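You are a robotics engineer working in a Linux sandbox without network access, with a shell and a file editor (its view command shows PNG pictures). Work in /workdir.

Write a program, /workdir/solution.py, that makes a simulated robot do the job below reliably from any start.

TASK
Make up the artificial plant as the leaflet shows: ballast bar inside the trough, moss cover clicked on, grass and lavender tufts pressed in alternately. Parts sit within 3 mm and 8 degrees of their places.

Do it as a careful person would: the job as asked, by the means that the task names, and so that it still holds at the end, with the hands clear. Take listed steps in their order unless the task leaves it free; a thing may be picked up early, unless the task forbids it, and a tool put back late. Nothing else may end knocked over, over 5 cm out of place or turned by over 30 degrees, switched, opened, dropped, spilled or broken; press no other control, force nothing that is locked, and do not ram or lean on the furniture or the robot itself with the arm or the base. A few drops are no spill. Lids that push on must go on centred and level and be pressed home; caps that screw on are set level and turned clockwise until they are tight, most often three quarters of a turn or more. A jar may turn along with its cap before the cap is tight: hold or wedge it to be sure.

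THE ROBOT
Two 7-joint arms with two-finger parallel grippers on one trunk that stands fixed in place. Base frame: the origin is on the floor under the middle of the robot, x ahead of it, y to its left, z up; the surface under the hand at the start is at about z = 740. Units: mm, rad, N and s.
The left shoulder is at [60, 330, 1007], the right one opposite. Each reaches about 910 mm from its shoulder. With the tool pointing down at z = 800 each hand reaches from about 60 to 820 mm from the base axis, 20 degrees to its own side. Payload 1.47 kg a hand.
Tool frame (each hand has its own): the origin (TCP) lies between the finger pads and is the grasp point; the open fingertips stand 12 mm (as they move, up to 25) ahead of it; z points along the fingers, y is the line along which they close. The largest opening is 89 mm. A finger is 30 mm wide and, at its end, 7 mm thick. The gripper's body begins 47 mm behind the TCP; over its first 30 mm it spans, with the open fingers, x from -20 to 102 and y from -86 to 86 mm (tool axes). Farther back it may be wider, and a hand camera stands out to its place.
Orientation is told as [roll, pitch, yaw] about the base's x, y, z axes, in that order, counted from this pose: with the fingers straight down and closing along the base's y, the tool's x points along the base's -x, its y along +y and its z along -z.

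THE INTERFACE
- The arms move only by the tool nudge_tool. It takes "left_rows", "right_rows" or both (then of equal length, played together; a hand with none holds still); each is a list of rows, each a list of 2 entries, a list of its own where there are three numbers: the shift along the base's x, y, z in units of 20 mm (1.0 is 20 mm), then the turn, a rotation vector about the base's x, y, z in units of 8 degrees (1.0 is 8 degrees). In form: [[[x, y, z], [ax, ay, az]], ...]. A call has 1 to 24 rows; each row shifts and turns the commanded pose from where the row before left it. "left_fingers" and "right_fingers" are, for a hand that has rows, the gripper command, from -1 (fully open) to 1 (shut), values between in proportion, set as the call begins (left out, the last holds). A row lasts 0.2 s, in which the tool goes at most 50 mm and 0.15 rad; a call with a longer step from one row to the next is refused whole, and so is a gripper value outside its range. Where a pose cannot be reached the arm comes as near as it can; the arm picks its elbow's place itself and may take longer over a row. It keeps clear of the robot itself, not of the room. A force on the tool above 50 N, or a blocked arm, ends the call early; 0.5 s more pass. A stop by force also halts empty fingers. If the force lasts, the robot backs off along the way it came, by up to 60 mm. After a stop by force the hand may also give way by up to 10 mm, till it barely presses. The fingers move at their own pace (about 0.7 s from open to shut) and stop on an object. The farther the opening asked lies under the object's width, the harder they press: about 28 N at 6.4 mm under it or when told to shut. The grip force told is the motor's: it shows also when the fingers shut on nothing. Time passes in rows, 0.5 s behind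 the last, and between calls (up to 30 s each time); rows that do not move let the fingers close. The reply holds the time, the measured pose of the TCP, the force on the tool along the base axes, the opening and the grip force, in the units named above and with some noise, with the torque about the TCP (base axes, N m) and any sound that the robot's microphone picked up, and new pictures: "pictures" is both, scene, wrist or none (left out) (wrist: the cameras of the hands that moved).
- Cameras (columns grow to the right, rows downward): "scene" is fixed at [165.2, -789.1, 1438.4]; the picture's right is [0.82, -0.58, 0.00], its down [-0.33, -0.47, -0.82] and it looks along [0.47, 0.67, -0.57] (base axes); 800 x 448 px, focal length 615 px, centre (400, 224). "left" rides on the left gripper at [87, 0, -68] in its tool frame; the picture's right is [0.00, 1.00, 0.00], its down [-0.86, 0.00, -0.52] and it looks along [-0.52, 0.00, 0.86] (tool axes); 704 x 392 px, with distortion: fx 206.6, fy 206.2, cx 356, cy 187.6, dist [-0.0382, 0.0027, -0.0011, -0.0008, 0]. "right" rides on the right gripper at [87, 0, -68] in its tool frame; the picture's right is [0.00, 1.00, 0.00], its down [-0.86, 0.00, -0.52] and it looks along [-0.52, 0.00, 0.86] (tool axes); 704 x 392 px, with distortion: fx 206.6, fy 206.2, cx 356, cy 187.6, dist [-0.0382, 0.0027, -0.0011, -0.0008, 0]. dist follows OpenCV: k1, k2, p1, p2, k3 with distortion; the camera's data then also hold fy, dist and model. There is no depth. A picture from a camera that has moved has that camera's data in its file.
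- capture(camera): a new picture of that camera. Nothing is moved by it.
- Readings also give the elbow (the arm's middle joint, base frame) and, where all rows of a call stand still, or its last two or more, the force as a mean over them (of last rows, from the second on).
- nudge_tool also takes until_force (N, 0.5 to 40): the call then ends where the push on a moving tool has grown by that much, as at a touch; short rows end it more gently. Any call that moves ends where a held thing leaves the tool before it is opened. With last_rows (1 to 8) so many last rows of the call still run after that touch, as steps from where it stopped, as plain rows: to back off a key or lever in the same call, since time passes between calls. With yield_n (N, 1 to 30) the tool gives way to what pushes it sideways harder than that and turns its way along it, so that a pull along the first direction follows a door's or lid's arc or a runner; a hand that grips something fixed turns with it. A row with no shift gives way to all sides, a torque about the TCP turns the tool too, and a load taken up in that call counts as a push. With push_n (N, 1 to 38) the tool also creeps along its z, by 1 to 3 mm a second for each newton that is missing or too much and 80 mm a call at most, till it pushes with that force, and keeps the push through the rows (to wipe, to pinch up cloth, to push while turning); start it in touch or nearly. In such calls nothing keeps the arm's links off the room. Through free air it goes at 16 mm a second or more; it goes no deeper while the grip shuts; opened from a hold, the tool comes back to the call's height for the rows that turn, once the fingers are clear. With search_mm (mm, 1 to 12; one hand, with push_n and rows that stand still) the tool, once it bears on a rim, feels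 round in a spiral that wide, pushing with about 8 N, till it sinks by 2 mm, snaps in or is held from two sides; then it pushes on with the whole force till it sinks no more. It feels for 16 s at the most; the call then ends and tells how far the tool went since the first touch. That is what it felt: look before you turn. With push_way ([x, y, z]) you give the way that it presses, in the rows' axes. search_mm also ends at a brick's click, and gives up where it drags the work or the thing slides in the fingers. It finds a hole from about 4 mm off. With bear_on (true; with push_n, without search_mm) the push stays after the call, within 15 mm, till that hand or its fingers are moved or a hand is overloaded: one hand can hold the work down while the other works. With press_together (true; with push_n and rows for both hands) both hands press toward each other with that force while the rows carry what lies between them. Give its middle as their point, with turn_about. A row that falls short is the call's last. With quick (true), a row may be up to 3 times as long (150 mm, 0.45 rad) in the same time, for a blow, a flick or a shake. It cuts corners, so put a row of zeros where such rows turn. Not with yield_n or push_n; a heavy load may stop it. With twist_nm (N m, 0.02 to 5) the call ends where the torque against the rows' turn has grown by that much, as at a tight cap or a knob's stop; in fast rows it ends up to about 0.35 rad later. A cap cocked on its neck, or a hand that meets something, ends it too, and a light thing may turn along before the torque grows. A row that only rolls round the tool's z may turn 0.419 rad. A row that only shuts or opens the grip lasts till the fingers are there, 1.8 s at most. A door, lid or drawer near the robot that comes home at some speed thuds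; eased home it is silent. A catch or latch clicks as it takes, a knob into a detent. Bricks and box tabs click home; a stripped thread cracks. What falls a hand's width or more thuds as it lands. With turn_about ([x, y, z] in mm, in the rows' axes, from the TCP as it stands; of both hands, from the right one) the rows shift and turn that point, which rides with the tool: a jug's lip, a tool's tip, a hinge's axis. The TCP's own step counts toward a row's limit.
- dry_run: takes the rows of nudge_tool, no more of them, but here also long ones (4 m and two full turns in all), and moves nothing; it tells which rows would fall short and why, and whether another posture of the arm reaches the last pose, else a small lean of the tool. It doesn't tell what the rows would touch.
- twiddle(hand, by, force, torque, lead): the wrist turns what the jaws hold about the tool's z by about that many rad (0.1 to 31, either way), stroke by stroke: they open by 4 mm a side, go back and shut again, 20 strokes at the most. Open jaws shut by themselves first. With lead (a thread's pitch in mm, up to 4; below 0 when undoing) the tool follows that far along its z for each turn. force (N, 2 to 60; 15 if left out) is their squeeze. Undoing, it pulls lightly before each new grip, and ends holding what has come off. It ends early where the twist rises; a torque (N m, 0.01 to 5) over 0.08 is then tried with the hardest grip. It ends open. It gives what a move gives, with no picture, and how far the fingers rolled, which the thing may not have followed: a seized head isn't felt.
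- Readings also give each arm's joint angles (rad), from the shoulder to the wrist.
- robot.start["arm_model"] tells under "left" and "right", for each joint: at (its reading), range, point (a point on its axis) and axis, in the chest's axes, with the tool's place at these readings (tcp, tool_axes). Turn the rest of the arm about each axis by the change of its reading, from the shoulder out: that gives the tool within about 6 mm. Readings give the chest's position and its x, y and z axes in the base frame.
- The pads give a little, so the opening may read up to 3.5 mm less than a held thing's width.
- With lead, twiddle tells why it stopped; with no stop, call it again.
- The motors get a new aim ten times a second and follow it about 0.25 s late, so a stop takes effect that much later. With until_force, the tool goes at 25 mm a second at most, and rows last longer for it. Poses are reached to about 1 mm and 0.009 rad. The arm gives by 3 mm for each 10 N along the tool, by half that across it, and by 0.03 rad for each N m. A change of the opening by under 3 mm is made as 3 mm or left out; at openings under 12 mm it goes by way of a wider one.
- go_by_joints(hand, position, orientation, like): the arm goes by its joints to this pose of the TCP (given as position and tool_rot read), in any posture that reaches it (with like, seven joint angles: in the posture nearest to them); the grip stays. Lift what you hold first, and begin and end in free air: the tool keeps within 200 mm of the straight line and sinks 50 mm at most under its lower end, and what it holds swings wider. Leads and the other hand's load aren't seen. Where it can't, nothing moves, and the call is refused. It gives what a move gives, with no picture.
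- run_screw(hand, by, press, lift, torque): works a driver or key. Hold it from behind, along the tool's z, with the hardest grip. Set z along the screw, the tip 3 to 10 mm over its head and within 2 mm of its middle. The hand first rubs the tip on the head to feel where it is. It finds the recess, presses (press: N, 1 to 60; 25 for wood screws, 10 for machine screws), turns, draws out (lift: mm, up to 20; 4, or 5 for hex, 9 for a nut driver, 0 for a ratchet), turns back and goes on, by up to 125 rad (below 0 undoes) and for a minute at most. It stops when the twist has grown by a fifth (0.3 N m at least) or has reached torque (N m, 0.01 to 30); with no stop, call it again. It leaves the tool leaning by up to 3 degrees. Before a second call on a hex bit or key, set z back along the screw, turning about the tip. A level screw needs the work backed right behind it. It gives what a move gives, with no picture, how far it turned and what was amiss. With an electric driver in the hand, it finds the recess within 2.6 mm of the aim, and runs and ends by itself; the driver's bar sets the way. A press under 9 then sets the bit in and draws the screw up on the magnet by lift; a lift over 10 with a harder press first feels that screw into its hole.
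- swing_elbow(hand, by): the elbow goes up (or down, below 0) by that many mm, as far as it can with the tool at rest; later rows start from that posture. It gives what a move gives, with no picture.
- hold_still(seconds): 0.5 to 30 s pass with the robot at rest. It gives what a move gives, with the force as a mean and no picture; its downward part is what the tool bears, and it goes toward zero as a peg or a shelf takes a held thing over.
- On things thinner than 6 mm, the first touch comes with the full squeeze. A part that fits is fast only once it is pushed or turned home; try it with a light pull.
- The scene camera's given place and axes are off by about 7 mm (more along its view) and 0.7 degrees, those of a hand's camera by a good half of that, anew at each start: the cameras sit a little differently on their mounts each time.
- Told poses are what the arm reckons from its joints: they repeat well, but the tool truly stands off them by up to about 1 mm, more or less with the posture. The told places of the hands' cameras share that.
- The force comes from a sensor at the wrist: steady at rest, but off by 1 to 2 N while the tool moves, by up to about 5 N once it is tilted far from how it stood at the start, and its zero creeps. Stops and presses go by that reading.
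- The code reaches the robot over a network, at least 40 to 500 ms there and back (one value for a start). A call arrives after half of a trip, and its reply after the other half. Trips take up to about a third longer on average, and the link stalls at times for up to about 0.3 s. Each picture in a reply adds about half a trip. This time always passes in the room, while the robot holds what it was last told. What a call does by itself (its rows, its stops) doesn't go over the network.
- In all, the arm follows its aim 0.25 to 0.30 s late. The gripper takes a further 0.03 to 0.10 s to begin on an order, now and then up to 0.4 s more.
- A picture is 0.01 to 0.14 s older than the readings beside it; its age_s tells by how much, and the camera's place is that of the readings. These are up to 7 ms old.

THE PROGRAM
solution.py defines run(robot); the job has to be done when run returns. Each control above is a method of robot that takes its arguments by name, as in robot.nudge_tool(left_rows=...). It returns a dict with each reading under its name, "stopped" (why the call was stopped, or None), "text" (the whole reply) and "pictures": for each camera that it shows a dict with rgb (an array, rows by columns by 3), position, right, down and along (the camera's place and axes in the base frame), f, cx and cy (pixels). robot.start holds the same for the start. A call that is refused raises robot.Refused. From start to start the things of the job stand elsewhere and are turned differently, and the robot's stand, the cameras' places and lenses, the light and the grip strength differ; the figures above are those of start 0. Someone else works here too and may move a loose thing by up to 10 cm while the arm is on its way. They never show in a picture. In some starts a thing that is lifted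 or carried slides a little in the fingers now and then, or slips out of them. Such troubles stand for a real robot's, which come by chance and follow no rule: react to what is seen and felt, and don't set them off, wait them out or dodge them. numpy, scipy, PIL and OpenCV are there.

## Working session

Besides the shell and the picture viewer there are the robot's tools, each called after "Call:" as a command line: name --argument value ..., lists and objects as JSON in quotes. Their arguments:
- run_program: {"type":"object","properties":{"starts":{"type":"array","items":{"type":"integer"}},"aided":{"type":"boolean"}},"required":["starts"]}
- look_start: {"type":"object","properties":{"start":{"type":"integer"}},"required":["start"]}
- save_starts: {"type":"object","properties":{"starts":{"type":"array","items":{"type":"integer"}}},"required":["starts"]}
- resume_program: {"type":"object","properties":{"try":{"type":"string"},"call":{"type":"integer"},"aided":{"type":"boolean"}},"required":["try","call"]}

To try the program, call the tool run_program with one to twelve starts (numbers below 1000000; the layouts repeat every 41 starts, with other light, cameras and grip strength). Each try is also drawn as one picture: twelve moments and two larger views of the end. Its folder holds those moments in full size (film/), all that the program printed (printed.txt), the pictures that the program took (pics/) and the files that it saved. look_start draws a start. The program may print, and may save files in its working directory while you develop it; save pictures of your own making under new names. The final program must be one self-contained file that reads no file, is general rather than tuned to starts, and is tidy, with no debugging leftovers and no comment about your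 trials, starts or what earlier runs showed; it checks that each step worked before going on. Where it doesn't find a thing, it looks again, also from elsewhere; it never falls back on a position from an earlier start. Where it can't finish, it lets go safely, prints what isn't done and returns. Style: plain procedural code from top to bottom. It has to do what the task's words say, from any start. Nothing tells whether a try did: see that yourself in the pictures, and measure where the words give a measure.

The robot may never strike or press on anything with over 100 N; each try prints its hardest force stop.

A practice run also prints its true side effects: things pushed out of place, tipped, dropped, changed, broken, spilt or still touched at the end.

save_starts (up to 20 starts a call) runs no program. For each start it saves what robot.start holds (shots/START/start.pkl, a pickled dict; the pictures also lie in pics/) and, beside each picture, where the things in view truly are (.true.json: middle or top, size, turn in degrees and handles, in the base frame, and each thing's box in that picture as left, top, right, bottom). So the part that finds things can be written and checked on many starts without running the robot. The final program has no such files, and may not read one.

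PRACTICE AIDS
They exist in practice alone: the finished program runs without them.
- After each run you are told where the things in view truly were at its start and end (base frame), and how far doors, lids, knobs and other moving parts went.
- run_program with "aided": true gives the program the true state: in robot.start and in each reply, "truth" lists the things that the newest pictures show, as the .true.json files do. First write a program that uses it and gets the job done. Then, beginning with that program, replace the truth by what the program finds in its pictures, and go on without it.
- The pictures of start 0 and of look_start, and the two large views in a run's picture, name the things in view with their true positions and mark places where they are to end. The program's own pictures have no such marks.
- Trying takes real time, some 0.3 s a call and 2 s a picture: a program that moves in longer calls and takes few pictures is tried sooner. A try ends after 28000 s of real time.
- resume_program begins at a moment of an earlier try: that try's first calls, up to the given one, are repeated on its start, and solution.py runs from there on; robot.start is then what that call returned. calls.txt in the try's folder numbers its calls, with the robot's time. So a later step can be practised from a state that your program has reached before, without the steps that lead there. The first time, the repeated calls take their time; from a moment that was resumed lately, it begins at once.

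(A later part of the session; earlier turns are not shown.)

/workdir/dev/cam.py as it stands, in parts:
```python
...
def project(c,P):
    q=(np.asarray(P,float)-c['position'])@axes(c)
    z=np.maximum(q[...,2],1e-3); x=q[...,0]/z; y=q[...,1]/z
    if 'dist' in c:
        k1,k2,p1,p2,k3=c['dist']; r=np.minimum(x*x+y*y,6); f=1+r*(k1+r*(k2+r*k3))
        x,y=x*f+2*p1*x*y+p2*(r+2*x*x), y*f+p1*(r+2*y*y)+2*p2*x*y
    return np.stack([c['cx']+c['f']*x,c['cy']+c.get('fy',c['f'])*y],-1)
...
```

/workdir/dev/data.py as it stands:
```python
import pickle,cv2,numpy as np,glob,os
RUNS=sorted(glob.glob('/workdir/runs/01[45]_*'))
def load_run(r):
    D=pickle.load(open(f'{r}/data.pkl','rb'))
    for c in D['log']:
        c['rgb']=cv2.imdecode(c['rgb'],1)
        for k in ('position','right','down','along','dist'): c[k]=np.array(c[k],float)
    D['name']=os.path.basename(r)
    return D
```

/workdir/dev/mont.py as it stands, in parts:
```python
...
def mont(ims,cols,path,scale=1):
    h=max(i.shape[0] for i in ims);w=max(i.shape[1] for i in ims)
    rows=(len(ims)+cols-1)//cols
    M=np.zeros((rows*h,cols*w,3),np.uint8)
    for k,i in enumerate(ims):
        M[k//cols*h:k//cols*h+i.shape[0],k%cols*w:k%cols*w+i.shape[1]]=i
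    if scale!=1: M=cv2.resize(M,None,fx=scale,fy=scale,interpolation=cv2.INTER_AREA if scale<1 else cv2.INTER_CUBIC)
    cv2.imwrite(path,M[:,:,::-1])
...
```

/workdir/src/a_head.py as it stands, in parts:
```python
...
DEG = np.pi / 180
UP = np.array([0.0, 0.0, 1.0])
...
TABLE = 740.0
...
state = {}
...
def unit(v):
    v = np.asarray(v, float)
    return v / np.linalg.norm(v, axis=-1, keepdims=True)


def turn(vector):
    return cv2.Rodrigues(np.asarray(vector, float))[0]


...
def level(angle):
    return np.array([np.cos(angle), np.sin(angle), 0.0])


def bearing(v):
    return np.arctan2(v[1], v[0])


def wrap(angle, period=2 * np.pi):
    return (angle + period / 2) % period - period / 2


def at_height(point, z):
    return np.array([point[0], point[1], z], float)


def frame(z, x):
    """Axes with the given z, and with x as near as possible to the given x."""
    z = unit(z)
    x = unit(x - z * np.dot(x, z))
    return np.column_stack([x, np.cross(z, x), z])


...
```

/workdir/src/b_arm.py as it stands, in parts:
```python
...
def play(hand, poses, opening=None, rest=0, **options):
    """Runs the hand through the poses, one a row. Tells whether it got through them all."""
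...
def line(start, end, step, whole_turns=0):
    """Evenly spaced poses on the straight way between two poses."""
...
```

View /workdir/dev/a.png

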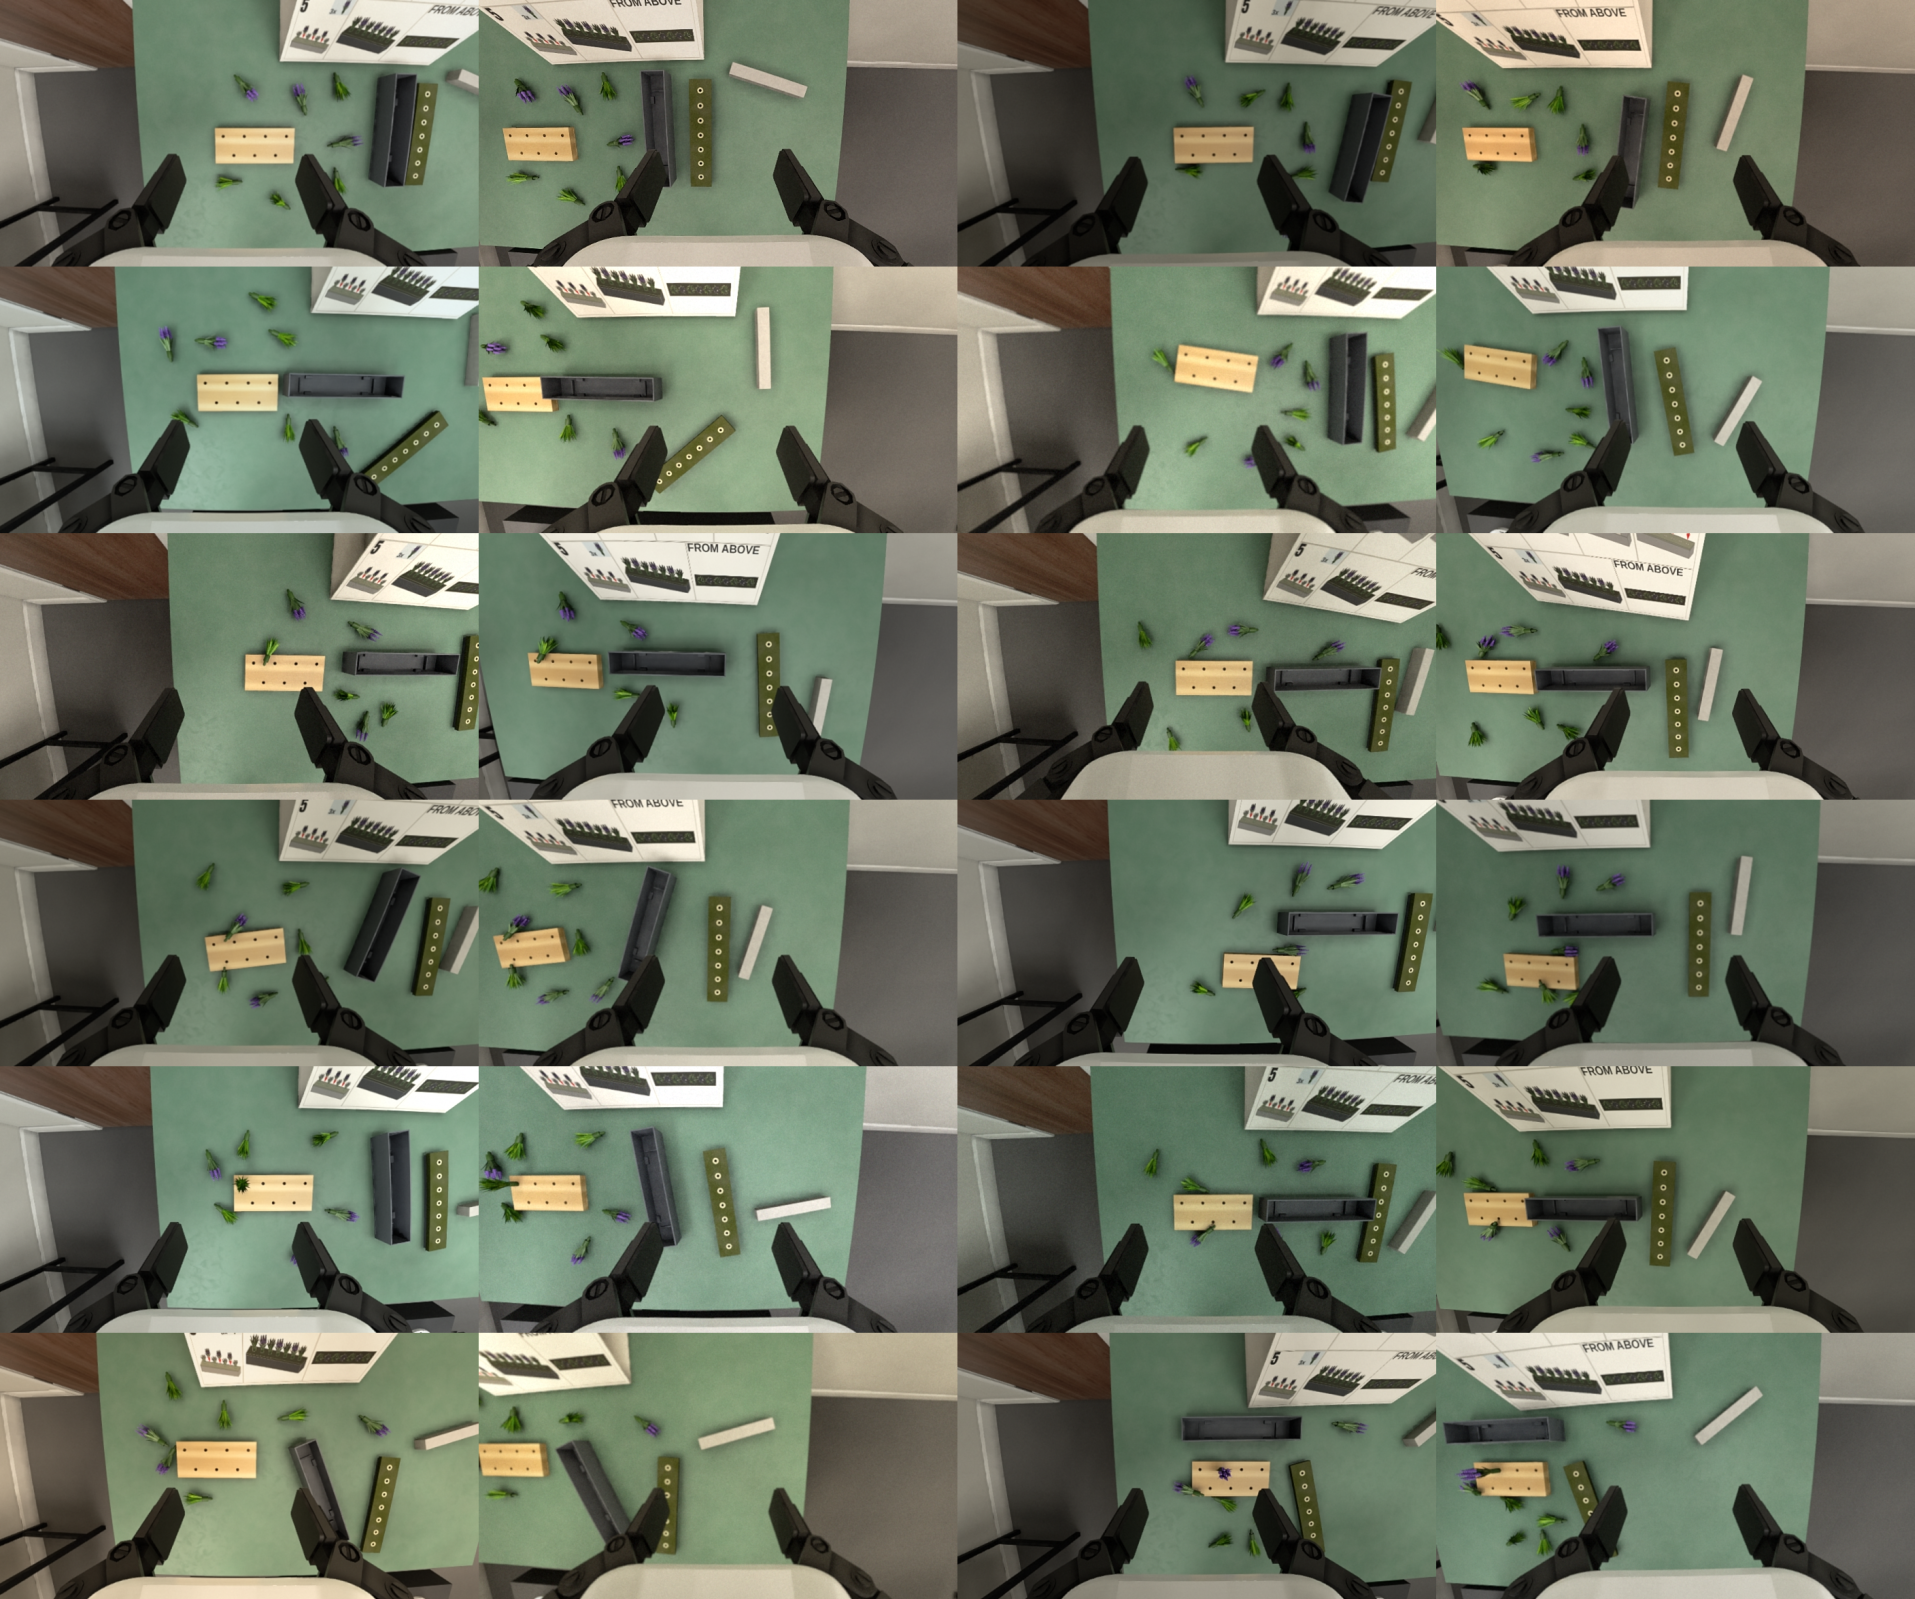

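```bash
cd /workdir && cat > dev/col.py <<'E'
import sys; sys.path.insert(0,'/workdir/dev')
from data import *; from cam import *
rng=np.random.default_rng(0)
def feat(c):
    L=np.log(cv2.GaussianBlur(c['rgb'].astype(np.float32),(0,0),0.7)+6)
    F=np.dstack([L[...,0]-L[...,1],L[...,2]-L[...,1],L[...,1]])
    m=(F[...,0]<-0.08)&(F[...,1]<-0.04)&(F[...,1]>-0.5)&(c['rgb'][...,1]>50)
    t=np.median(F[m],0)
    return F-t,t
P=np.full((900,1800,3),30,np.uint8)
def plot(f,col):
    for a,b,l in f:
        cv2.circle(P,(int(400+a*500),int(300-b*400)),1,col,-1)
        cv2.circle(P,(int(1400+b*400),int(300-l*250)),1,col,-1)
for r in RUNS:
    D=load_run(r)
    if '42' in r: continue
    ts=[]
    for c in D['log']:
        F,t=feat(c)
        if c['tag']=='survey': ts.append(t.round(2))
        def samp(Pw):
            u=project(c,Pw).round().astype(int); ok=(u[:,0]>0)&(u[:,0]<704)&(u[:,1]>0)&(u[:,1]<220)
            return F[u[ok,1],u[ok,0]]
        for th in D['truth']:
            cen=np.array(th['centre']); y=np.radians(th['yaw']); ex=np.array([np.cos(y),np.sin(y),0]); ey=np.array([-ex[1],ex[0],0])
            def pts(lx,ly,z,n=12,oy=0): return np.r_[cen[:2],z]+np.outer(rng.uniform(-lx,lx,n),ex)+np.outer(rng.uniform(-ly,ly,n)+oy,ey)
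            if np.linalg.norm(cen-c['position'])>430: continue
            if 'trough' in th['name']: plot(samp(pts(130,15,780)),(255,120,0))
            if 'bar' in th['name']: plot(samp(pts(85,4,768)),(255,255,255))
            if 'moss' in th['name']: plot(samp(pts(130,2,757,oy=16)),(0,160,160))
            if 'rack' in th['name']: plot(samp(pts(80,8,757)),(0,120,255))
        if c['tag']=='tuft':
            plot(samp(np.array(c['target']['centre'])+rng.uniform(-14,14,(25,3))*[1,1,0]),(0,255,0) if 'grass' in c['target']['name'] else (255,0,200))
    print(D['name'],*ts[:2])
for k in np.arange(-1.5,1.6,0.25):
    for (x0) in (400,1400):
        cv2.putText(P,f'{k:.2f}',(int(x0+k*(500 if x0==400 else 400))-15,890),0,0.4,(255,255,255))
    cv2.putText(P,f'{k:.2f}',(2,int(300-k*400)),0,0.4,(255,255,255)); cv2.putText(P,f'{k:.2f}',(1750,int(300-k*250)),0,0.4,(255,255,255))
cv2.line(P,(0,300),(1800,300),(90,90,90)); cv2.line(P,(400,0),(400,900),(90,90,90)); cv2.line(P,(1400,0),(1400,900),(90,90,90))
cv2.imwrite('/workdir/dev/a.png',P)
E
python3 dev/col.py
```

```text
014_start43 [-0.19 -0.18  4.86] [-0.2  -0.18  5.  ]
014_start47 [-0.19 -0.18  4.76] [-0.23 -0.18  4.9 ]Traceback (most recent call last):
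  File "/workdir/dev/col.py", line 26, in <module>
    cen=np.array(th['centre']); y=np.radians(th['yaw']); ex=np.array([np.cos(y),np.sin(y),0]); ey=np.array([-ex[1],ex[0],0])
                                             ~~^^^^^^^
KeyError: 'yaw'
```

View /workdir/dev/a.png

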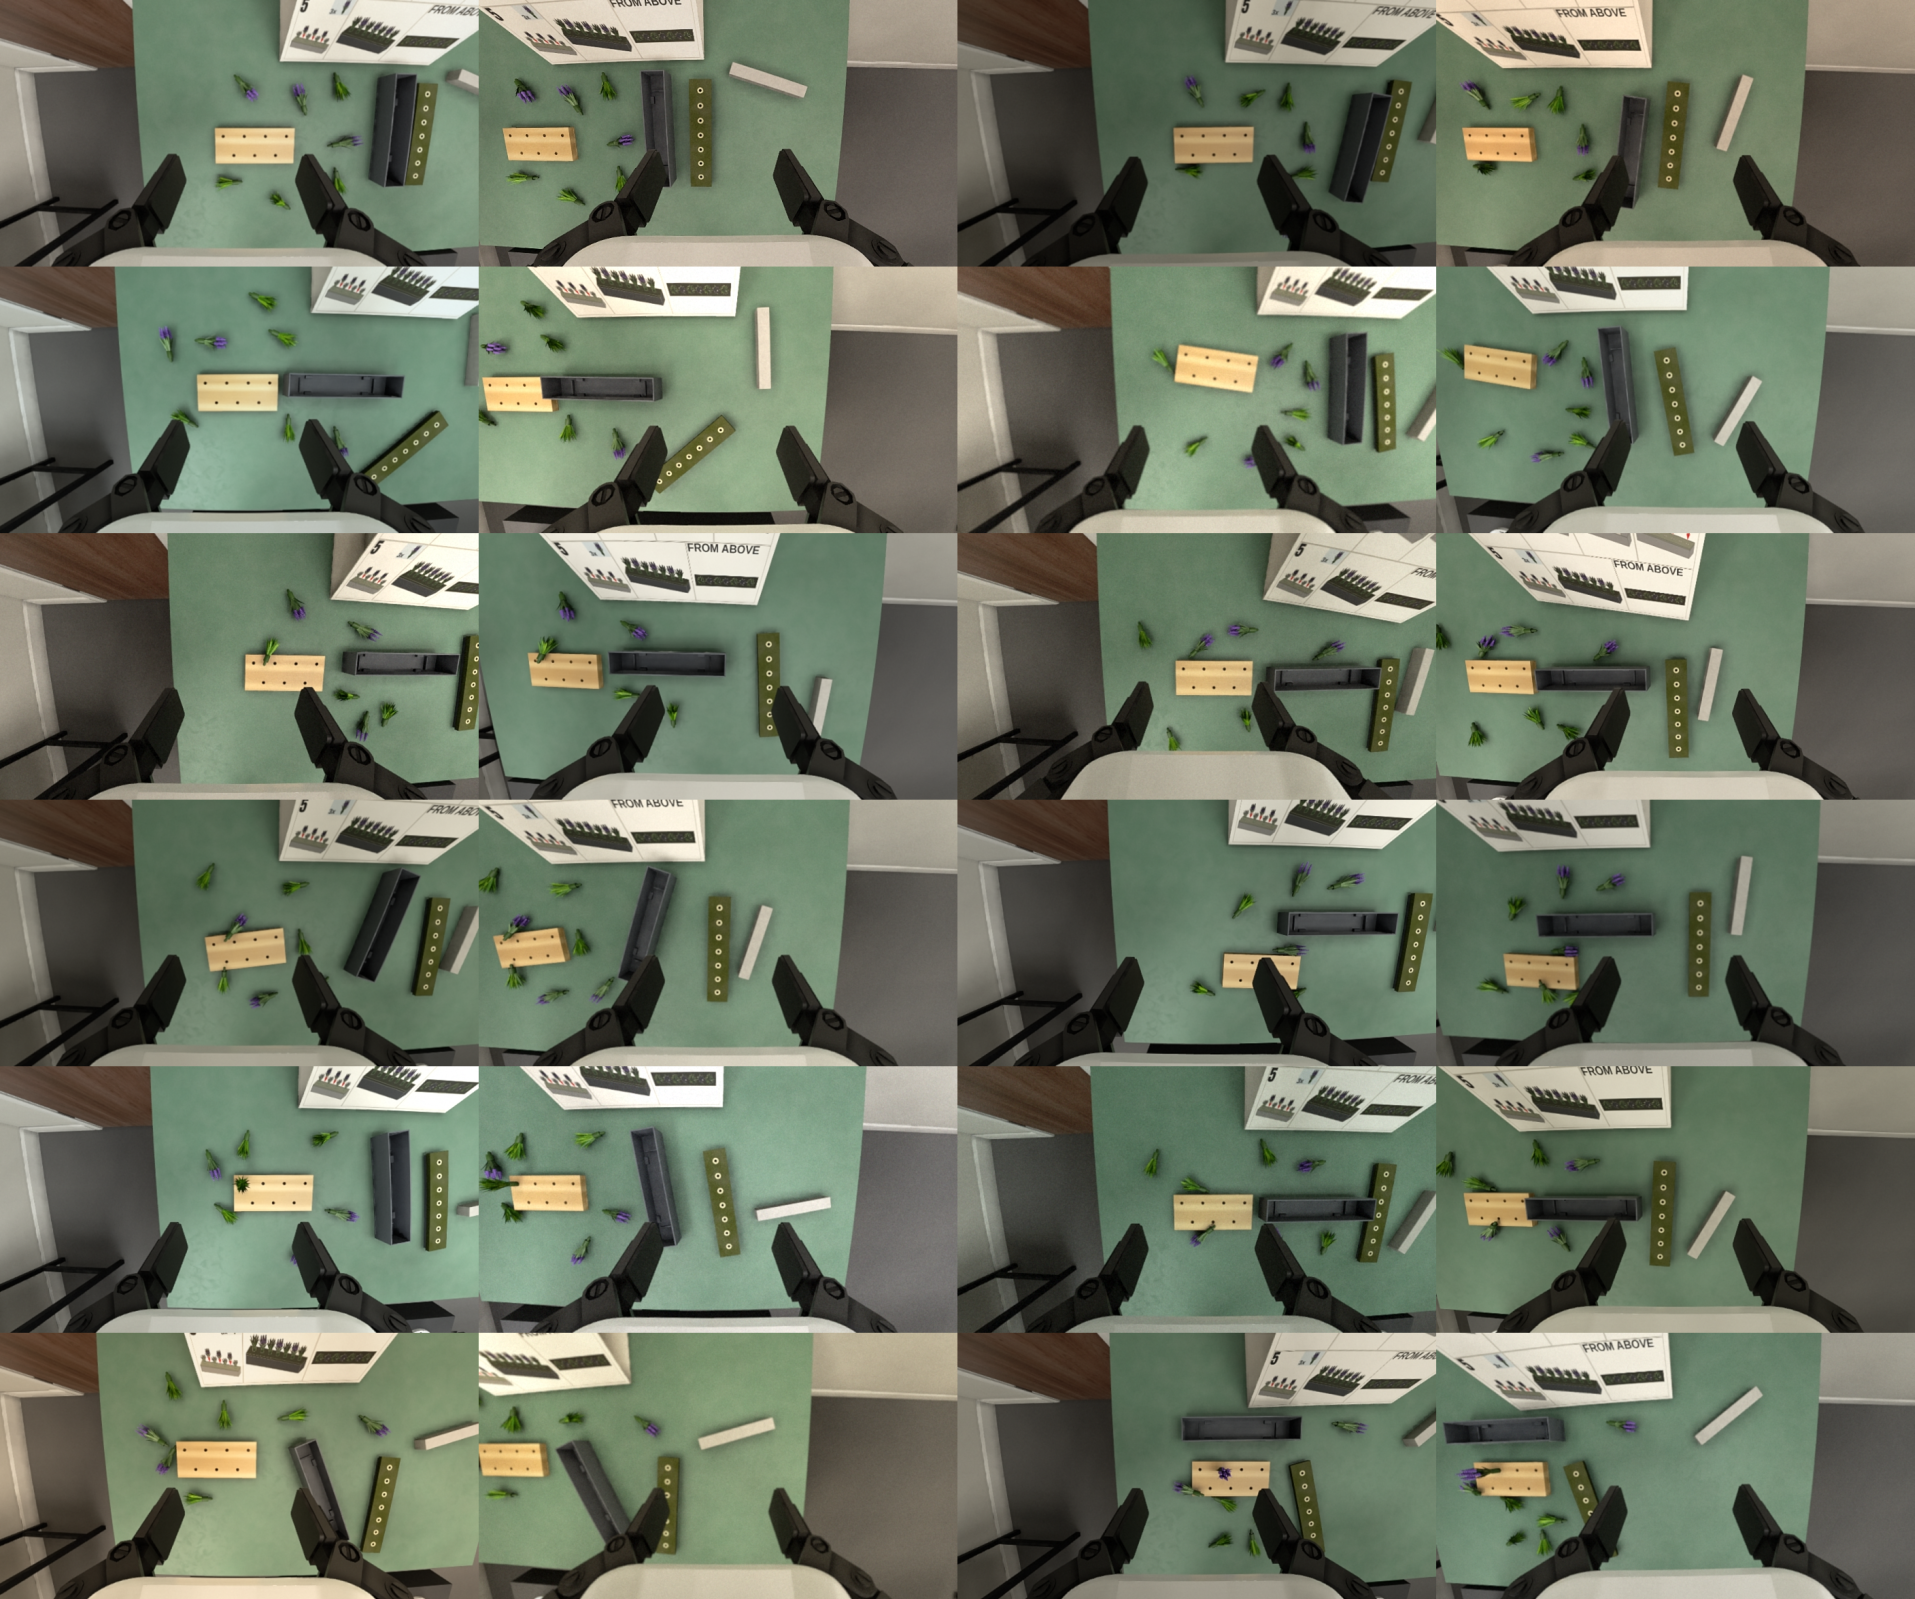

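```bash
cd /workdir && sed -i "s/    D\['name'\]=os.path.basename(r)/    D['name']=os.path.basename(r); D['truth']=[t for t in D['truth'] if 'yaw' in t]/" dev/data.py && python3 dev/col.py
```

```text
014_start43 [-0.19 -0.18  4.86] [-0.2  -0.18  5.  ]
014_start47 [-0.19 -0.18  4.76] [-0.23 -0.18  4.9 ]
015_start41 [-0.18 -0.17  4.97] [-0.15 -0.21  4.94]
015_start44 [-0.24 -0.16  5.01] [-0.15 -0.22  5.02]
015_start45 [-0.16 -0.2   5.01] [-0.2  -0.19  4.91]
015_start46 [-0.17 -0.19  4.92] [-0.21 -0.17  4.8 ]
015_start49 [-0.19 -0.21  4.86] [-0.18 -0.2   4.86]
015_start53 [-0.19 -0.2   4.82] [-0.19 -0.19  4.9 ]
015_start54 [-0.2  -0.17  4.8 ] [-0.2  -0.19  4.76]
015_start55 [-0.21 -0.16  5.08] [-0.2  -0.15  5.11]
015_start56 [-0.24 -0.19  4.96] [-0.19 -0.23  4.81]
015_start57 [-0.12 -0.26  5.06] [-0.16 -0.26  5.04]
015_start59 [-0.18 -0.19  4.9 ] [-0.2  -0.18  4.99]
```

View /workdir/dev/a.png

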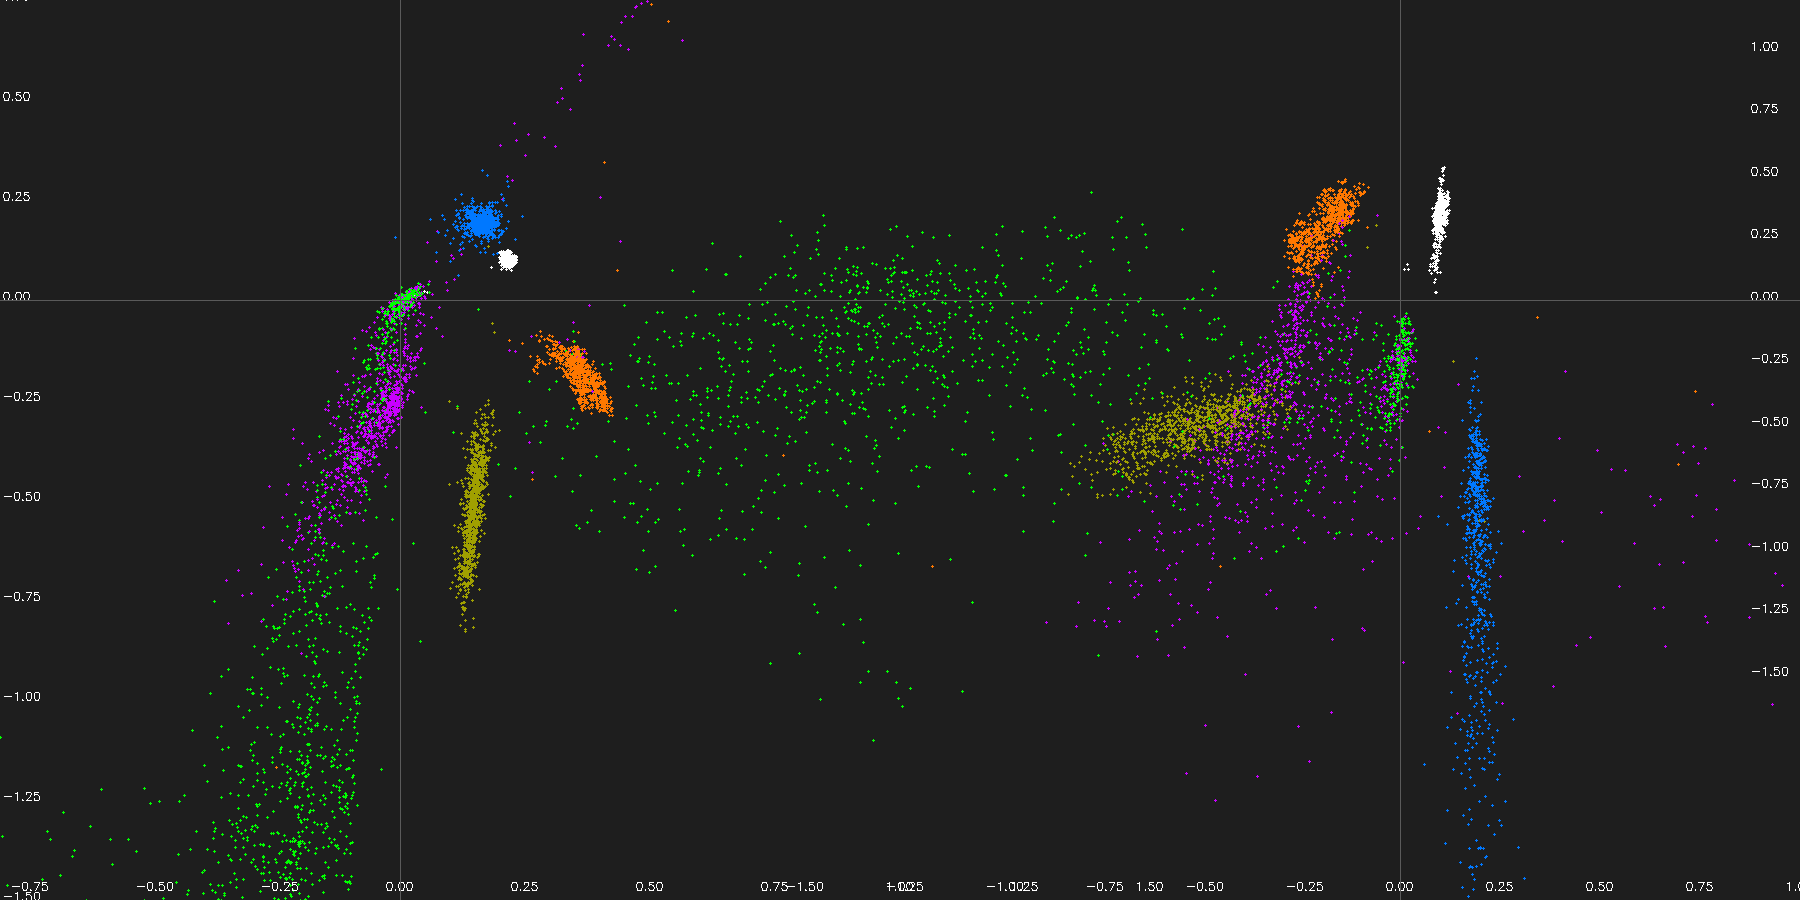

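```bash
cd /workdir && python3 - <<'E'
import sys; sys.path.insert(0,'/workdir/dev')
from data import *; from cam import *; from mont import mont
def feat(c):
    L=np.log(cv2.GaussianBlur(c['rgb'].astype(np.float32),(0,0),0.7)+6)
    F=np.dstack([L[...,0]-L[...,1],L[...,2]-L[...,1],L[...,1]])
    m=(F[...,0]<-0.08)&(F[...,1]<-0.04)&(F[...,1]>-0.5)&(c['rgb'][...,1]>50)
    t=np.median(F[m],0)
    return F-t,t
for r in RUNS[3:6]:
    D=load_run(r)
    for h in ('left','right'): print(h,*[feat(c)[1].round(2) for c in D['log'] if c['hand']==h][:7])
D=load_run(RUNS[3])
print([t for t in D['truth'] if 'trough' in t['name']])
ims=[]
for r,k in ((3,5),(3,9),(12,7),(12,9),(7,0),(5,2)):
    D=load_run(RUNS[r]); c=D['log'][k]; F,_=feat(c); a,b,l=F.transpose(2,0,1)
    M=np.zeros_like(c['rgb'])
    M[(abs(a)<0.08)&(abs(b)<0.1)]=(60,60,60)
    M[(a>0.08)&(a-b<0.05)&(b>0.09)]=(0,120,255)
    M[(a>0.11)&(a-b>0.05)&(b>0.02)]=(255,255,255)
    M[(a>0.07)&(a<0.24)&(b<-0.12)]=(160,160,0)
    M[(a>0.24)&(b<0)]=(255,120,0)
    M[(a<0.07)&(b<-0.13)]=(0,140,0)
    M[(a<0.1)&(b<-0.7)&(a<0.07)]=(0,255,0)
    M[(a>0.2)&(b>0.35)]=(255,0,255)
    ims+=[c['rgb'],M]
mont(ims,4,'dev/a.png',0.68)
E
```

```text
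left [-0.19 -0.21  4.66] [-0.18 -0.21  4.62] [-0.17 -0.2   4.64] [-0.19 -0.21  4.68] [-0.19 -0.21  4.53] [-0.18 -0.2   4.64] [-0.19 -0.21  4.7 ]
right [-0.13 -0.25  4.81] [-0.13 -0.25  4.87] [-0.12 -0.24  4.82] [-0.11 -0.24  4.81] [-0.12 -0.24  4.76] [-0.12 -0.24  4.88] [-0.12 -0.24  4.86]
left [-0.24 -0.16  5.01] [-0.23 -0.16  4.99] [-0.22 -0.15  4.93] [-0.23 -0.15  4.98] [-0.23 -0.15  5.07] [-0.22 -0.15  4.92] [-0.23 -0.15  4.99]
right [-0.15 -0.22  5.02] [-0.15 -0.22  5.11] [-0.15 -0.22  5.01] [-0.15 -0.22  5.03] [-0.15 -0.22  5.09] [-0.15 -0.22  4.98] [-0.14 -0.22  5.03]
left [-0.16 -0.2   5.01] [-0.16 -0.21  5.06] [-0.17 -0.21  4.91] [-0.17 -0.21  4.88] [-0.16 -0.2   4.95] [-0.17 -0.21  4.98] [-0.17 -0.21  5.02]
right [-0.2  -0.19  4.91] [-0.19 -0.19  4.97] [-0.19 -0.19  4.95] [-0.18 -0.19  4.97] [-0.19 -0.19  4.93] [-0.19 -0.19  4.94] [-0.19 -0.19  4.97]
[{'name': 'plant trough', 'centre': [534.0, -152.0, 765.0], 'size': [292.0, 58.0, 50.0], 'yaw': -8.0, 'tilt': 0, 'foot_top_z': [740.0, 790.0]}, {'name': 'plant trough', 'centre': [581.0, -108.0, 765.0], 'size': [292.0, 58.0, 50.0], 'yaw': -9.0, 'tilt': 0, 'foot_top_z': [740.0, 790.0]}]
```

View /workdir/dev/a.png

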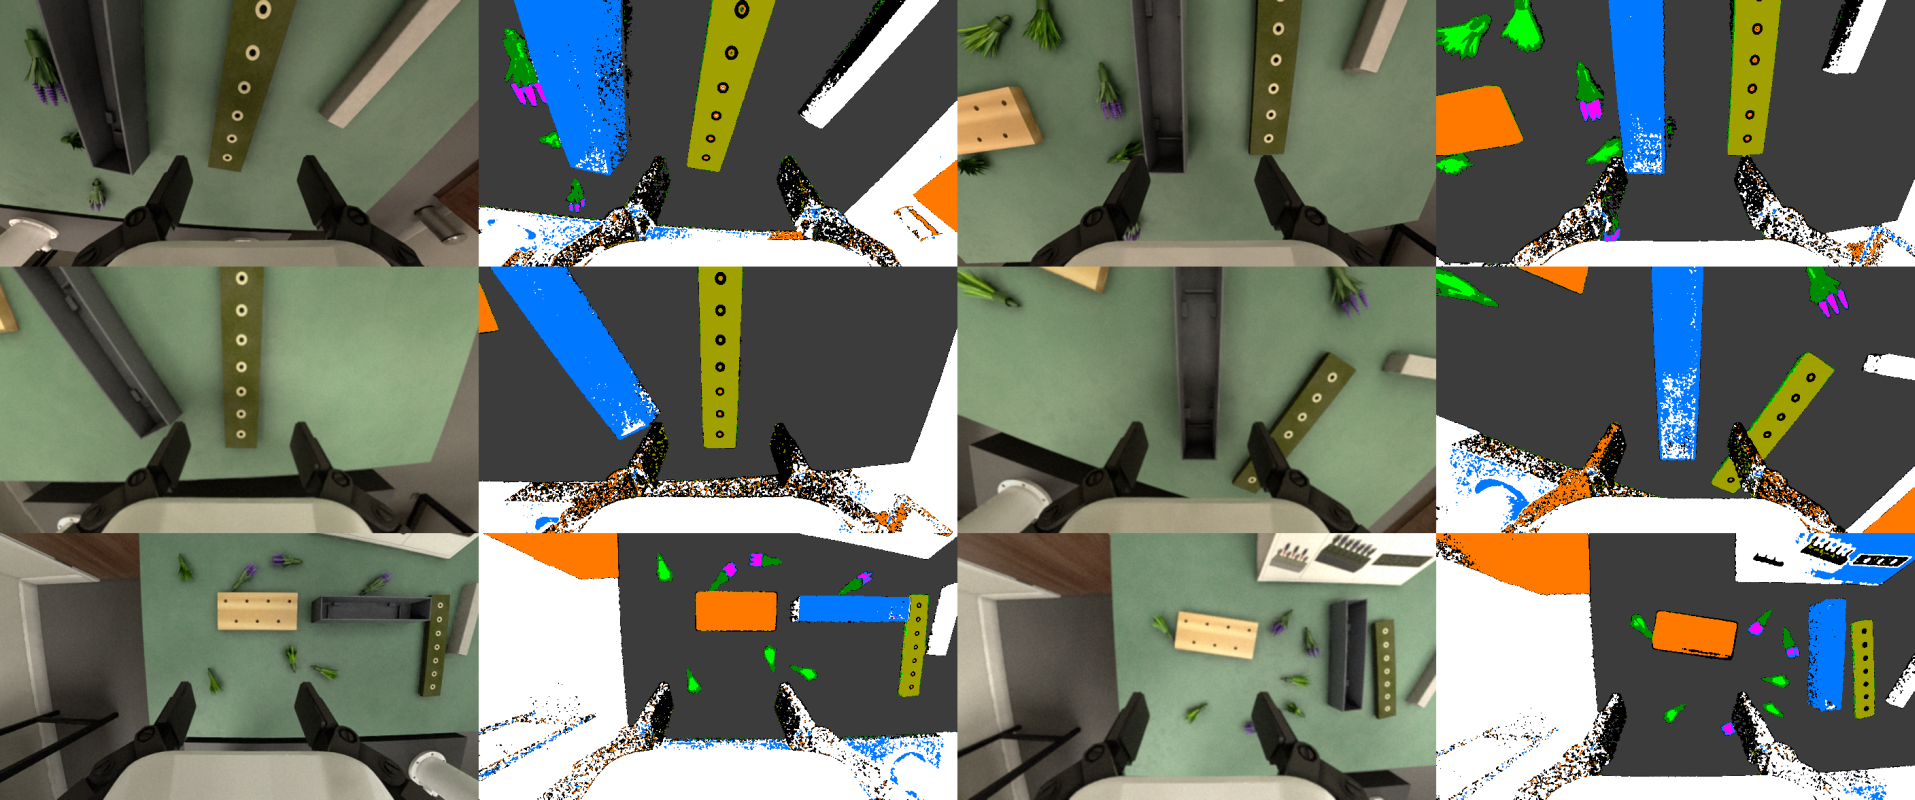

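```bash
cd /workdir && cat > src/c_see.py <<'E'

# ---------------------------------------------------------------- pictures

# A colour is (log red/green, log blue/green, log green), each counted from the table's own.
# It belongs to a class where every row (three weights and an offset) comes out above zero.
COLOURS = {
    "table": [(25, 0, 0, 2), (-25, 0, 0, 2), (0, 18, 0, 2), (0, -18, 0, 2)],
    "trough": [(7, 7, 0, -0.95), (0, 20, 0, 0), (-12, 12, -2.4, 0.4), (0, -12, 0, 4.8)],
    "bar": [(10, 0, 0, -1), (0, 20, 0, 1.4), (12, -12, 2.4, -0.2)],
    "cover": [(20, 0, 0, -0.8), (-25, 0, 0, 6.3), (3, -5, 0, -1)],
    "rack": [(7, 0, 0, -1.5), (0, -15, 0, 0.3)],
    "green": [(-20, 0, 0, 1.5), (0, -7, 0, -1)],
    "blade": [(-20, 0, 0, 1.5), (0, -4, 0, -2.2)],
    "bloom": [(10, 0, 0, -1.5), (0, 8, 0, -2.6)],
}
COLOURS["leaflet"] = [(10, 0, 0, -1), (0, 20, 0, 1.4), (0, 0, 5, 0.5)]
OWN_FINGERS = np.array([(0, 392), (110, 290), (205, 222), (250, 207), (304, 207), (296, 310), (416, 310),
                        (408, 207), (462, 207), (507, 222), (602, 290), (704, 392)])


def study(hand, picture):
    """Turns a hand camera's picture into a view: its place, its lens and its colours."""
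    light = np.log(cv2.GaussianBlur(picture["rgb"].astype(np.float32), (0, 0), 0.7) + 6)
    view = {"hand": hand, "eye": np.array(picture["position"], float),
            "axes": np.array([picture["right"], picture["down"], picture["along"]], float).T,
            "lens": (picture["f"], picture["fy"], picture["cx"], picture["cy"], *picture["dist"]),
            "tint": np.dstack([light[..., 0] - light[..., 1], light[..., 2] - light[..., 1], light[..., 1]]),
            "hidden": cv2.fillPoly(np.zeros(light.shape[:2], np.uint8), [OWN_FINGERS], 1), "classes": {}}
    if hand not in state["table"]:
        rows, columns, seen = pixels(view, ground(np.array([550.0, 0.0]), (200, 450), TABLE, 10))
        state["table"][hand] = np.median(view["tint"][rows[seen], columns[seen]], axis=0)
    view["tint"] -= state["table"][hand]
    return view


def look(hand):
    play(hand, [], rest=1)
    return study(hand, state["robot"].capture(camera=hand)["pictures"][hand])


def camera(view, mount=None):
    """The camera's place and axes, corrected for how it really sits on its mount."""
    mount = state["mount"][view["hand"]] if mount is None else mount
    return view["eye"] + view["axes"] @ mount[:3], view["axes"] @ turn(mount[3:])


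def project(view, points, mount=None):
    eye, axes = camera(view, mount)
    fx, fy, cx, cy, k1, k2, p1, p2, k3 = view["lens"]
    local = (points - eye) @ axes
    depth = np.maximum(local[..., 2], 1.0)
    x, y = local[..., 0] / depth, local[..., 1] / depth
    r = np.minimum(x * x + y * y, 6)
    scale = 1 + r * (k1 + r * (k2 + r * k3))
    return np.stack([cx + fx * (x * scale + 2 * p1 * x * y + p2 * (r + 2 * x * x)),
                     cy + fy * (y * scale + 2 * p2 * x * y + p1 * (r + 2 * y * y))], axis=-1)


def pixels(view, points):
    """Row and column of each point, and whether the view shows that place."""
    height, width = view["hidden"].shape
    spot = np.rint(project(view, points)).astype(int)
    rows, columns = spot[..., 1].clip(0, height - 1), spot[..., 0].clip(0, width - 1)
    return rows, columns, (rows == spot[..., 1]) & (columns == spot[..., 0]) & (view["hidden"][rows, columns] == 0)


def sample(image, spots):
    return ndimage.map_coordinates(image, [spots[..., 1], spots[..., 0]], order=1, mode="nearest")


def likeness(view, colour):
    """From -1 to 1 for each pixel: how well it fits a class of colour."""
    if colour not in view["classes"]:
        tests = np.array(COLOURS[colour], np.float32)
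        view["classes"][colour] = (view["tint"] @ tests[:, :3].T + tests[:, 3]).min(axis=2).clip(-1, 1)
    return view["classes"][colour]


def blot(view, points, margin=2):
    """Marks what these points cover in the view as hidden."""
    hull = cv2.convexHull(project(view, points).clip(-4000, 4000).astype(np.int32))
    cv2.fillConvexPoly(view["hidden"], hull, 1)
    cv2.polylines(view["hidden"], [hull], True, 1, 2 * margin)


def ground(middle, half, z, step):
    x, y = (middle[k] + np.arange(-half[k], half[k] + step / 2, step) for k in (0, 1))
    return np.stack(np.broadcast_arrays(x[:, None], y[None, :], float(z)), axis=-1)


def evidence(views, colour, points):
    """How well each point fits a class of colour, as a mean over the views that show it."""
    total, count = np.zeros((2, *points.shape[:-1]))
    for view in views:
        rows, columns, seen = pixels(view, points)
        total += likeness(view, colour)[rows, columns] * seen
        count += seen
    return total / np.maximum(count, 1)


# ---------------------------------------------------------------- finding the box-shaped things

# A thing has a kind, an origin and axes whose x runs along it. The origin of a box is the
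# middle of its top; that of a tuft is the tip of its peg.
SIZE = {"trough": (292, 58, 50), "bar": (200, 30, 28), "cover": (292, 58, 9.5), "rack": (210, 96, 17),
        "leaflet": (420, 24, 5)}
TOP = {"trough": 790.0, "bar": 768.0, "cover": 757.0, "rack": 757.0, "leaflet": 745.0}
WORK_MIDDLE, WORK_HALF = np.array([580.0, 0.0]), (380, 720)


def on(thing, local):
    return thing["origin"] + np.asarray(local, float) @ thing["axes"].T


def within(thing, points):
    return (points - thing["origin"]) @ thing["axes"]


def shifted(thing, change):
    """The thing after a shift and a turn along and about its own axes."""
    return dict(thing, origin=on(thing, change[:3]), axes=thing["axes"] @ turn(change[3:]))


def corners(thing):
    length, width, depth = SIZE[thing["kind"]]
    return on(thing, [(x * length / 2, y * width / 2, z * depth) for x in (-1, 1) for y in (-1, 1) for z in (-1, 0)])


def apart(a, b):
    """How far the ends of one place of a box are from those of another, either way round."""
    ends = [(-SIZE[a["kind"]][0] / 2, 0, 0), (SIZE[a["kind"]][0] / 2, 0, 0)]
    return min(np.linalg.norm((on(a, ends) - on(b, order))[:, :2], axis=1).max() for order in (ends, ends[::-1]))


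def spot_box(kind, views, middle=WORK_MIDDLE, half=WORK_HALF, top=None):
    """The best match for a rectangle of this kind's size and colour, or None where there is none."""
    step, (length, width, _) = 4, SIZE[kind]
    points = ground(middle, half, top or TOP[kind], step)
    plan = evidence(views, kind, points).astype(np.float32)
    offsets = ground((0, 0), [step * (length // 2 // step + 8)] * 2, 0, step)
    best, found = 0.9, None
    for heading in np.arange(0, 180, 3) * DEG:
        axes = frame(UP, level(heading))
        beyond = (np.abs(offsets @ axes)[..., :2] - (length / 2, width / 2)).max(axis=2)
        inside, around = np.clip(0.5 - beyond / step, 0, 1), (beyond > 6) & (beyond < 22)
        match = cv2.filter2D(plan, -1, np.float32(inside / inside.sum() - around / around.sum()),
                             borderType=cv2.BORDER_CONSTANT)
        if match.max() > best:
            best = match.max()
            found = {"kind": kind, "origin": points.reshape(-1, 3)[match.argmax()], "axes": axes}
    return found


def box_outline(thing, eye):
    """Points on the edges that bound the box as seen from the eye, and the way outward from each."""
    half = np.array(SIZE[thing["kind"]]) / 2
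    middle = np.array([0, 0, -half[2]])
    sight = within(thing, eye) - middle
    points, outward = [], []
    for along, a, b in ((0, 1, 2), (1, 2, 0), (2, 0, 1)):
        for side_a, side_b in ((-1, -1), (-1, 1), (1, -1), (1, 1)):
            if (side_a * sight[a] > half[a]) != (side_b * sight[b] > half[b]):
                run = np.arange(3 - half[along], half[along] - 2, 5 if along == 0 else 1.5)
                edge = np.zeros((len(run), 3))
                edge[:, along], edge[:, a], edge[:, b] = run, side_a * half[a], side_b * half[b]
                normal = unit(np.cross(np.eye(3)[along], edge[0] - sight))
                points.append(edge + middle)
                outward.append(np.tile(normal * np.sign(normal @ edge[0]), (len(run), 1)))
    return np.vstack(points), np.vstack(outward)


def fit_outline(thing, views, outline, colour, leeway, blurs=(4, 2, 1, 0.7)):
    """Moves a thing till its outline lies on the border of its colour in all the views.

    leeway tells how far it may be off along and about its own axes. The result carries the share
    of its outline that was found, as "fit".
    """
    leeway = np.array(leeway, float)
    free, change = leeway > 0, np.zeros(6)
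    for blur in blurs:
        now, edges, shown, found = shifted(thing, change), [], 0, 0
        for view in views:
            eye = camera(view)[0]
            local, outward = outline(now, eye)
            pixel = np.linalg.norm(on(now, local) - eye, axis=1)[:, None] / view["lens"][0]
            reach = outward * pixel * (1.5 + blur)
            inner, outer = pixels(view, on(now, local - reach)), pixels(view, on(now, local + reach))
            image, seen = likeness(view, colour), inner[2] & outer[2]
            clear = seen & (image[inner[:2]] > 0) & (image[outer[:2]] < 0)
            shown, found = shown + seen.sum(), found + clear.sum()
            edges.append((view, cv2.GaussianBlur(image, (0, 0), blur), local[clear if blur < 2 else seen]))

        def misfit(values):
            change[free] = values * leeway[free]
            moved = shifted(thing, change)
            return np.concatenate([sample(image, project(view, on(moved, local))) for view, image, local in edges]
                                  + [0.5 * values])

        misfit(least_squares(misfit, change[free] / leeway[free], loss="soft_l1", f_scale=0.4, max_nfev=25).x)
    return dict(shifted(thing, change), fit=found / max(shown, 40))


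def find_box(kind, views, near=None):
    """Finds a box lying flat: anywhere, or within a hand's width of where it was."""
    if near is None:
        rough = spot_box(kind, views)
    else:
        rough = spot_box(kind, views, near["origin"], (300, 300), near["origin"][2])
    return rough and fit_outline(rough, views, box_outline, kind, (10, 10, 0, 0, 0, 0.1))


def find_leaflet(views):
    """The leaflet as a slab that leans back from the line on which it stands, or None."""
    strip = spot_box("leaflet", views, np.array([820.0, 0.0]), (200, 560))
    if strip is None:
        return None
    back = strip["axes"][:, 1] * np.sign(strip["axes"][0, 1])
    foot = at_height(strip["origin"] - 14 * back, TABLE)
    return {"kind": "leaflet", "origin": foot, "axes": frame(0.45 * UP - 0.89 * back, strip["axes"][:, 0])}


def leaflet_corners(leaflet):
    rise = leaflet["axes"][:, 1] * np.sign(leaflet["axes"][2, 1])
    return np.array([on(leaflet, (x, 0, 0)) + up * rise for x in (-225, 225) for up in (-8, 150, 300)])
E
cat > dev/lib.py <<'E'
import glob,sys,types
S=types.ModuleType('S')
def build(pattern='/workdir/src/*.py'):
    return ''.join(open(f).read() for f in sorted(glob.glob(pattern)))
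open('/tmp/S.py','w').write(build())
sys.path.insert(0,'/tmp')
import S
import numpy as np
def reset():
    S.state.update(table={},mount={h:np.zeros(6) for h in S.HANDS})
E
cat > dev/t_box.py <<'E'
import sys,time; sys.path.insert(0,'/workdir/dev')
from data import *; from lib import *
for r in RUNS:
    D=load_run(r); reset(); t0=time.time()
    V=[S.study(c['hand'],c) for c in D['log'] if c['tag']=='survey']
    L=S.find_leaflet(V); out=D['name']
    tl=[t for t in D['truth'] if t['name']=='leaflet']
    if L is None: out+=' no leaflet'
    else:
        for v in V: S.blot(v,S.leaflet_corners(L))
        out+=f" L {(L['origin'][:2]-tl[0]['centre'][:2]).round() if tl else L['origin'].round()} {np.degrees(S.wrap(S.bearing(L['axes'][:,0])-np.radians(tl[0]['yaw'] if tl else 0),np.pi)):.0f}"
    for k in ('trough','bar','cover','rack'):
        b=S.find_box(k,V); t=[t for t in D['truth'] if k in t['name']][0]
        if b is None: out+=f' | {k} none'; continue
        out+=f" | {k} {(b['origin'][:2]-t['centre'][:2]).round(1)} {np.degrees(S.wrap(S.bearing(b['axes'][:,0])-np.radians(t['yaw']),np.pi)):.1f} {b['fit']:.2f}"
    print(out,round(time.time()-t0,1))
E
python3 dev/t_box.py
```

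```text
014_start43 L [-95.  -4.] 0 | trough [1.9 4.8] -0.5 0.86 | bar [ 1.2 -4.4] -0.8 0.91 | cover [0.7 1.9] 0.0 1.00 | rack [-0.2 -0. ] -0.1 0.95 1.8
014_start47 L [-97.   4.] 0 | trough [-2.9  1.1] -0.2 0.87 | bar [1.3 3.4] 0.7 0.99 | cover [3.1 3.7] 0.6 0.91 | rack [4.2 0.7] -0.3 0.79 1.8
015_start41 L [-91.   2.] 0 | trough [ 3.8 -7.8] 0.3 0.64 | bar [9.  3.3] 0.7 0.85 | cover [6.  4.2] 0.6 0.74 | rack [1.9 3.1] 0.4 0.96 1.7
015_start42 L [-88.  -2.] 1 | trough [ 9.5 -8.8] 1.4 0.59 | bar [-1.7 -1.7] 0.0 0.81 | cover [-1.  -2.4] 0.3 0.65 | rack [-3.1 -3.8] 0.1 0.67 1.6
015_start44 L [-88.  -4.] 0 | trough [-0.3  6. ] -0.6 0.56 | bar [-1.   0.1] 0.2 0.70 | cover [ 6.7 -9.3] 0.6 0.82 | rack [6.6 1. ] 0.2 0.64 1.6
015_start45 L [-96.  -7.] 0 | trough [ 2.9 -7.3] -0.8 0.65 | bar [ 0.3 -8.8] -0.4 0.99 | cover [ 1.4 -6.9] -0.6 0.78 | rack [  6.1 -11.9] -0.5 0.52 1.7
015_start46 L [-89.  -1.] -1 | trough [4.4 2. ] 0.4 0.91 | bar [ 3.6 -1.3] 0.4 1.00 | cover [3.9 1.8] -0.6 0.84 | rack [4.4 1.8] -0.2 0.98 1.6
015_start49 L [-99.   4.] 2 | trough [-1.  -5.1] -0.3 0.85 | bar [-2. -4.] -0.4 0.99 | cover [-0.2 -4.2] -0.1 0.99 | rack [ 0.7 -2.5] -0.2 0.99 1.6
015_start53 L [-91.   2.] 0 | trough [0.8 3.8] -0.0 0.78 | bar [-0.3  1. ] 0.4 0.96 | cover [-0.4  2.6] -0.5 0.89 | rack [1.9 6.1] -0.1 0.87 1.7
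015_start54 L [-94.  10.] 0 | trough [ 1.4 11.2] 0.3 0.77 | bar [3.1 9.4] 0.1 0.89 | cover [3.1 8.8] -0.0 0.63 | rack [-0.9 -0.8] -0.1 0.66 1.6
015_start55 L [-89.   0.] 0 | trough [3.2 2.2] 1.8 0.79 | bar [3.5 4.2] -0.3 0.97 | cover [3.5 5.5] -0.3 0.84 | rack [3.3 1.3] 0.4 0.67 1.7
015_start56 L [-92.  -5.] 0 | trough [ 2.6 -8.7] 0.2 0.80 | bar [ 2.8 -4. ] 1.1 0.93 | cover [ 4.1 -3.5] -0.2 0.91 | rack [ 1.5 -3.4] -0.1 0.85 1.7
015_start57 L [-94.  -8.] 0 | trough [ 0.2 -2.6] 1.8 0.90 | bar [-1.4  3.3] -0.6 0.99 | cover [0.9 4.6] -0.5 0.88 | rack [2.7 5.2] -0.4 0.81 1.7
015_start59 L [-95.  -8.] 0 | trough [-2.   0.9] 0.6 0.95 | bar [1.7 3. ] 0.8 0.99 | cover [-1.4  3.5] -0.5 0.99 | rack [-2.3  2.5] 0.5 0.90 1.7
```

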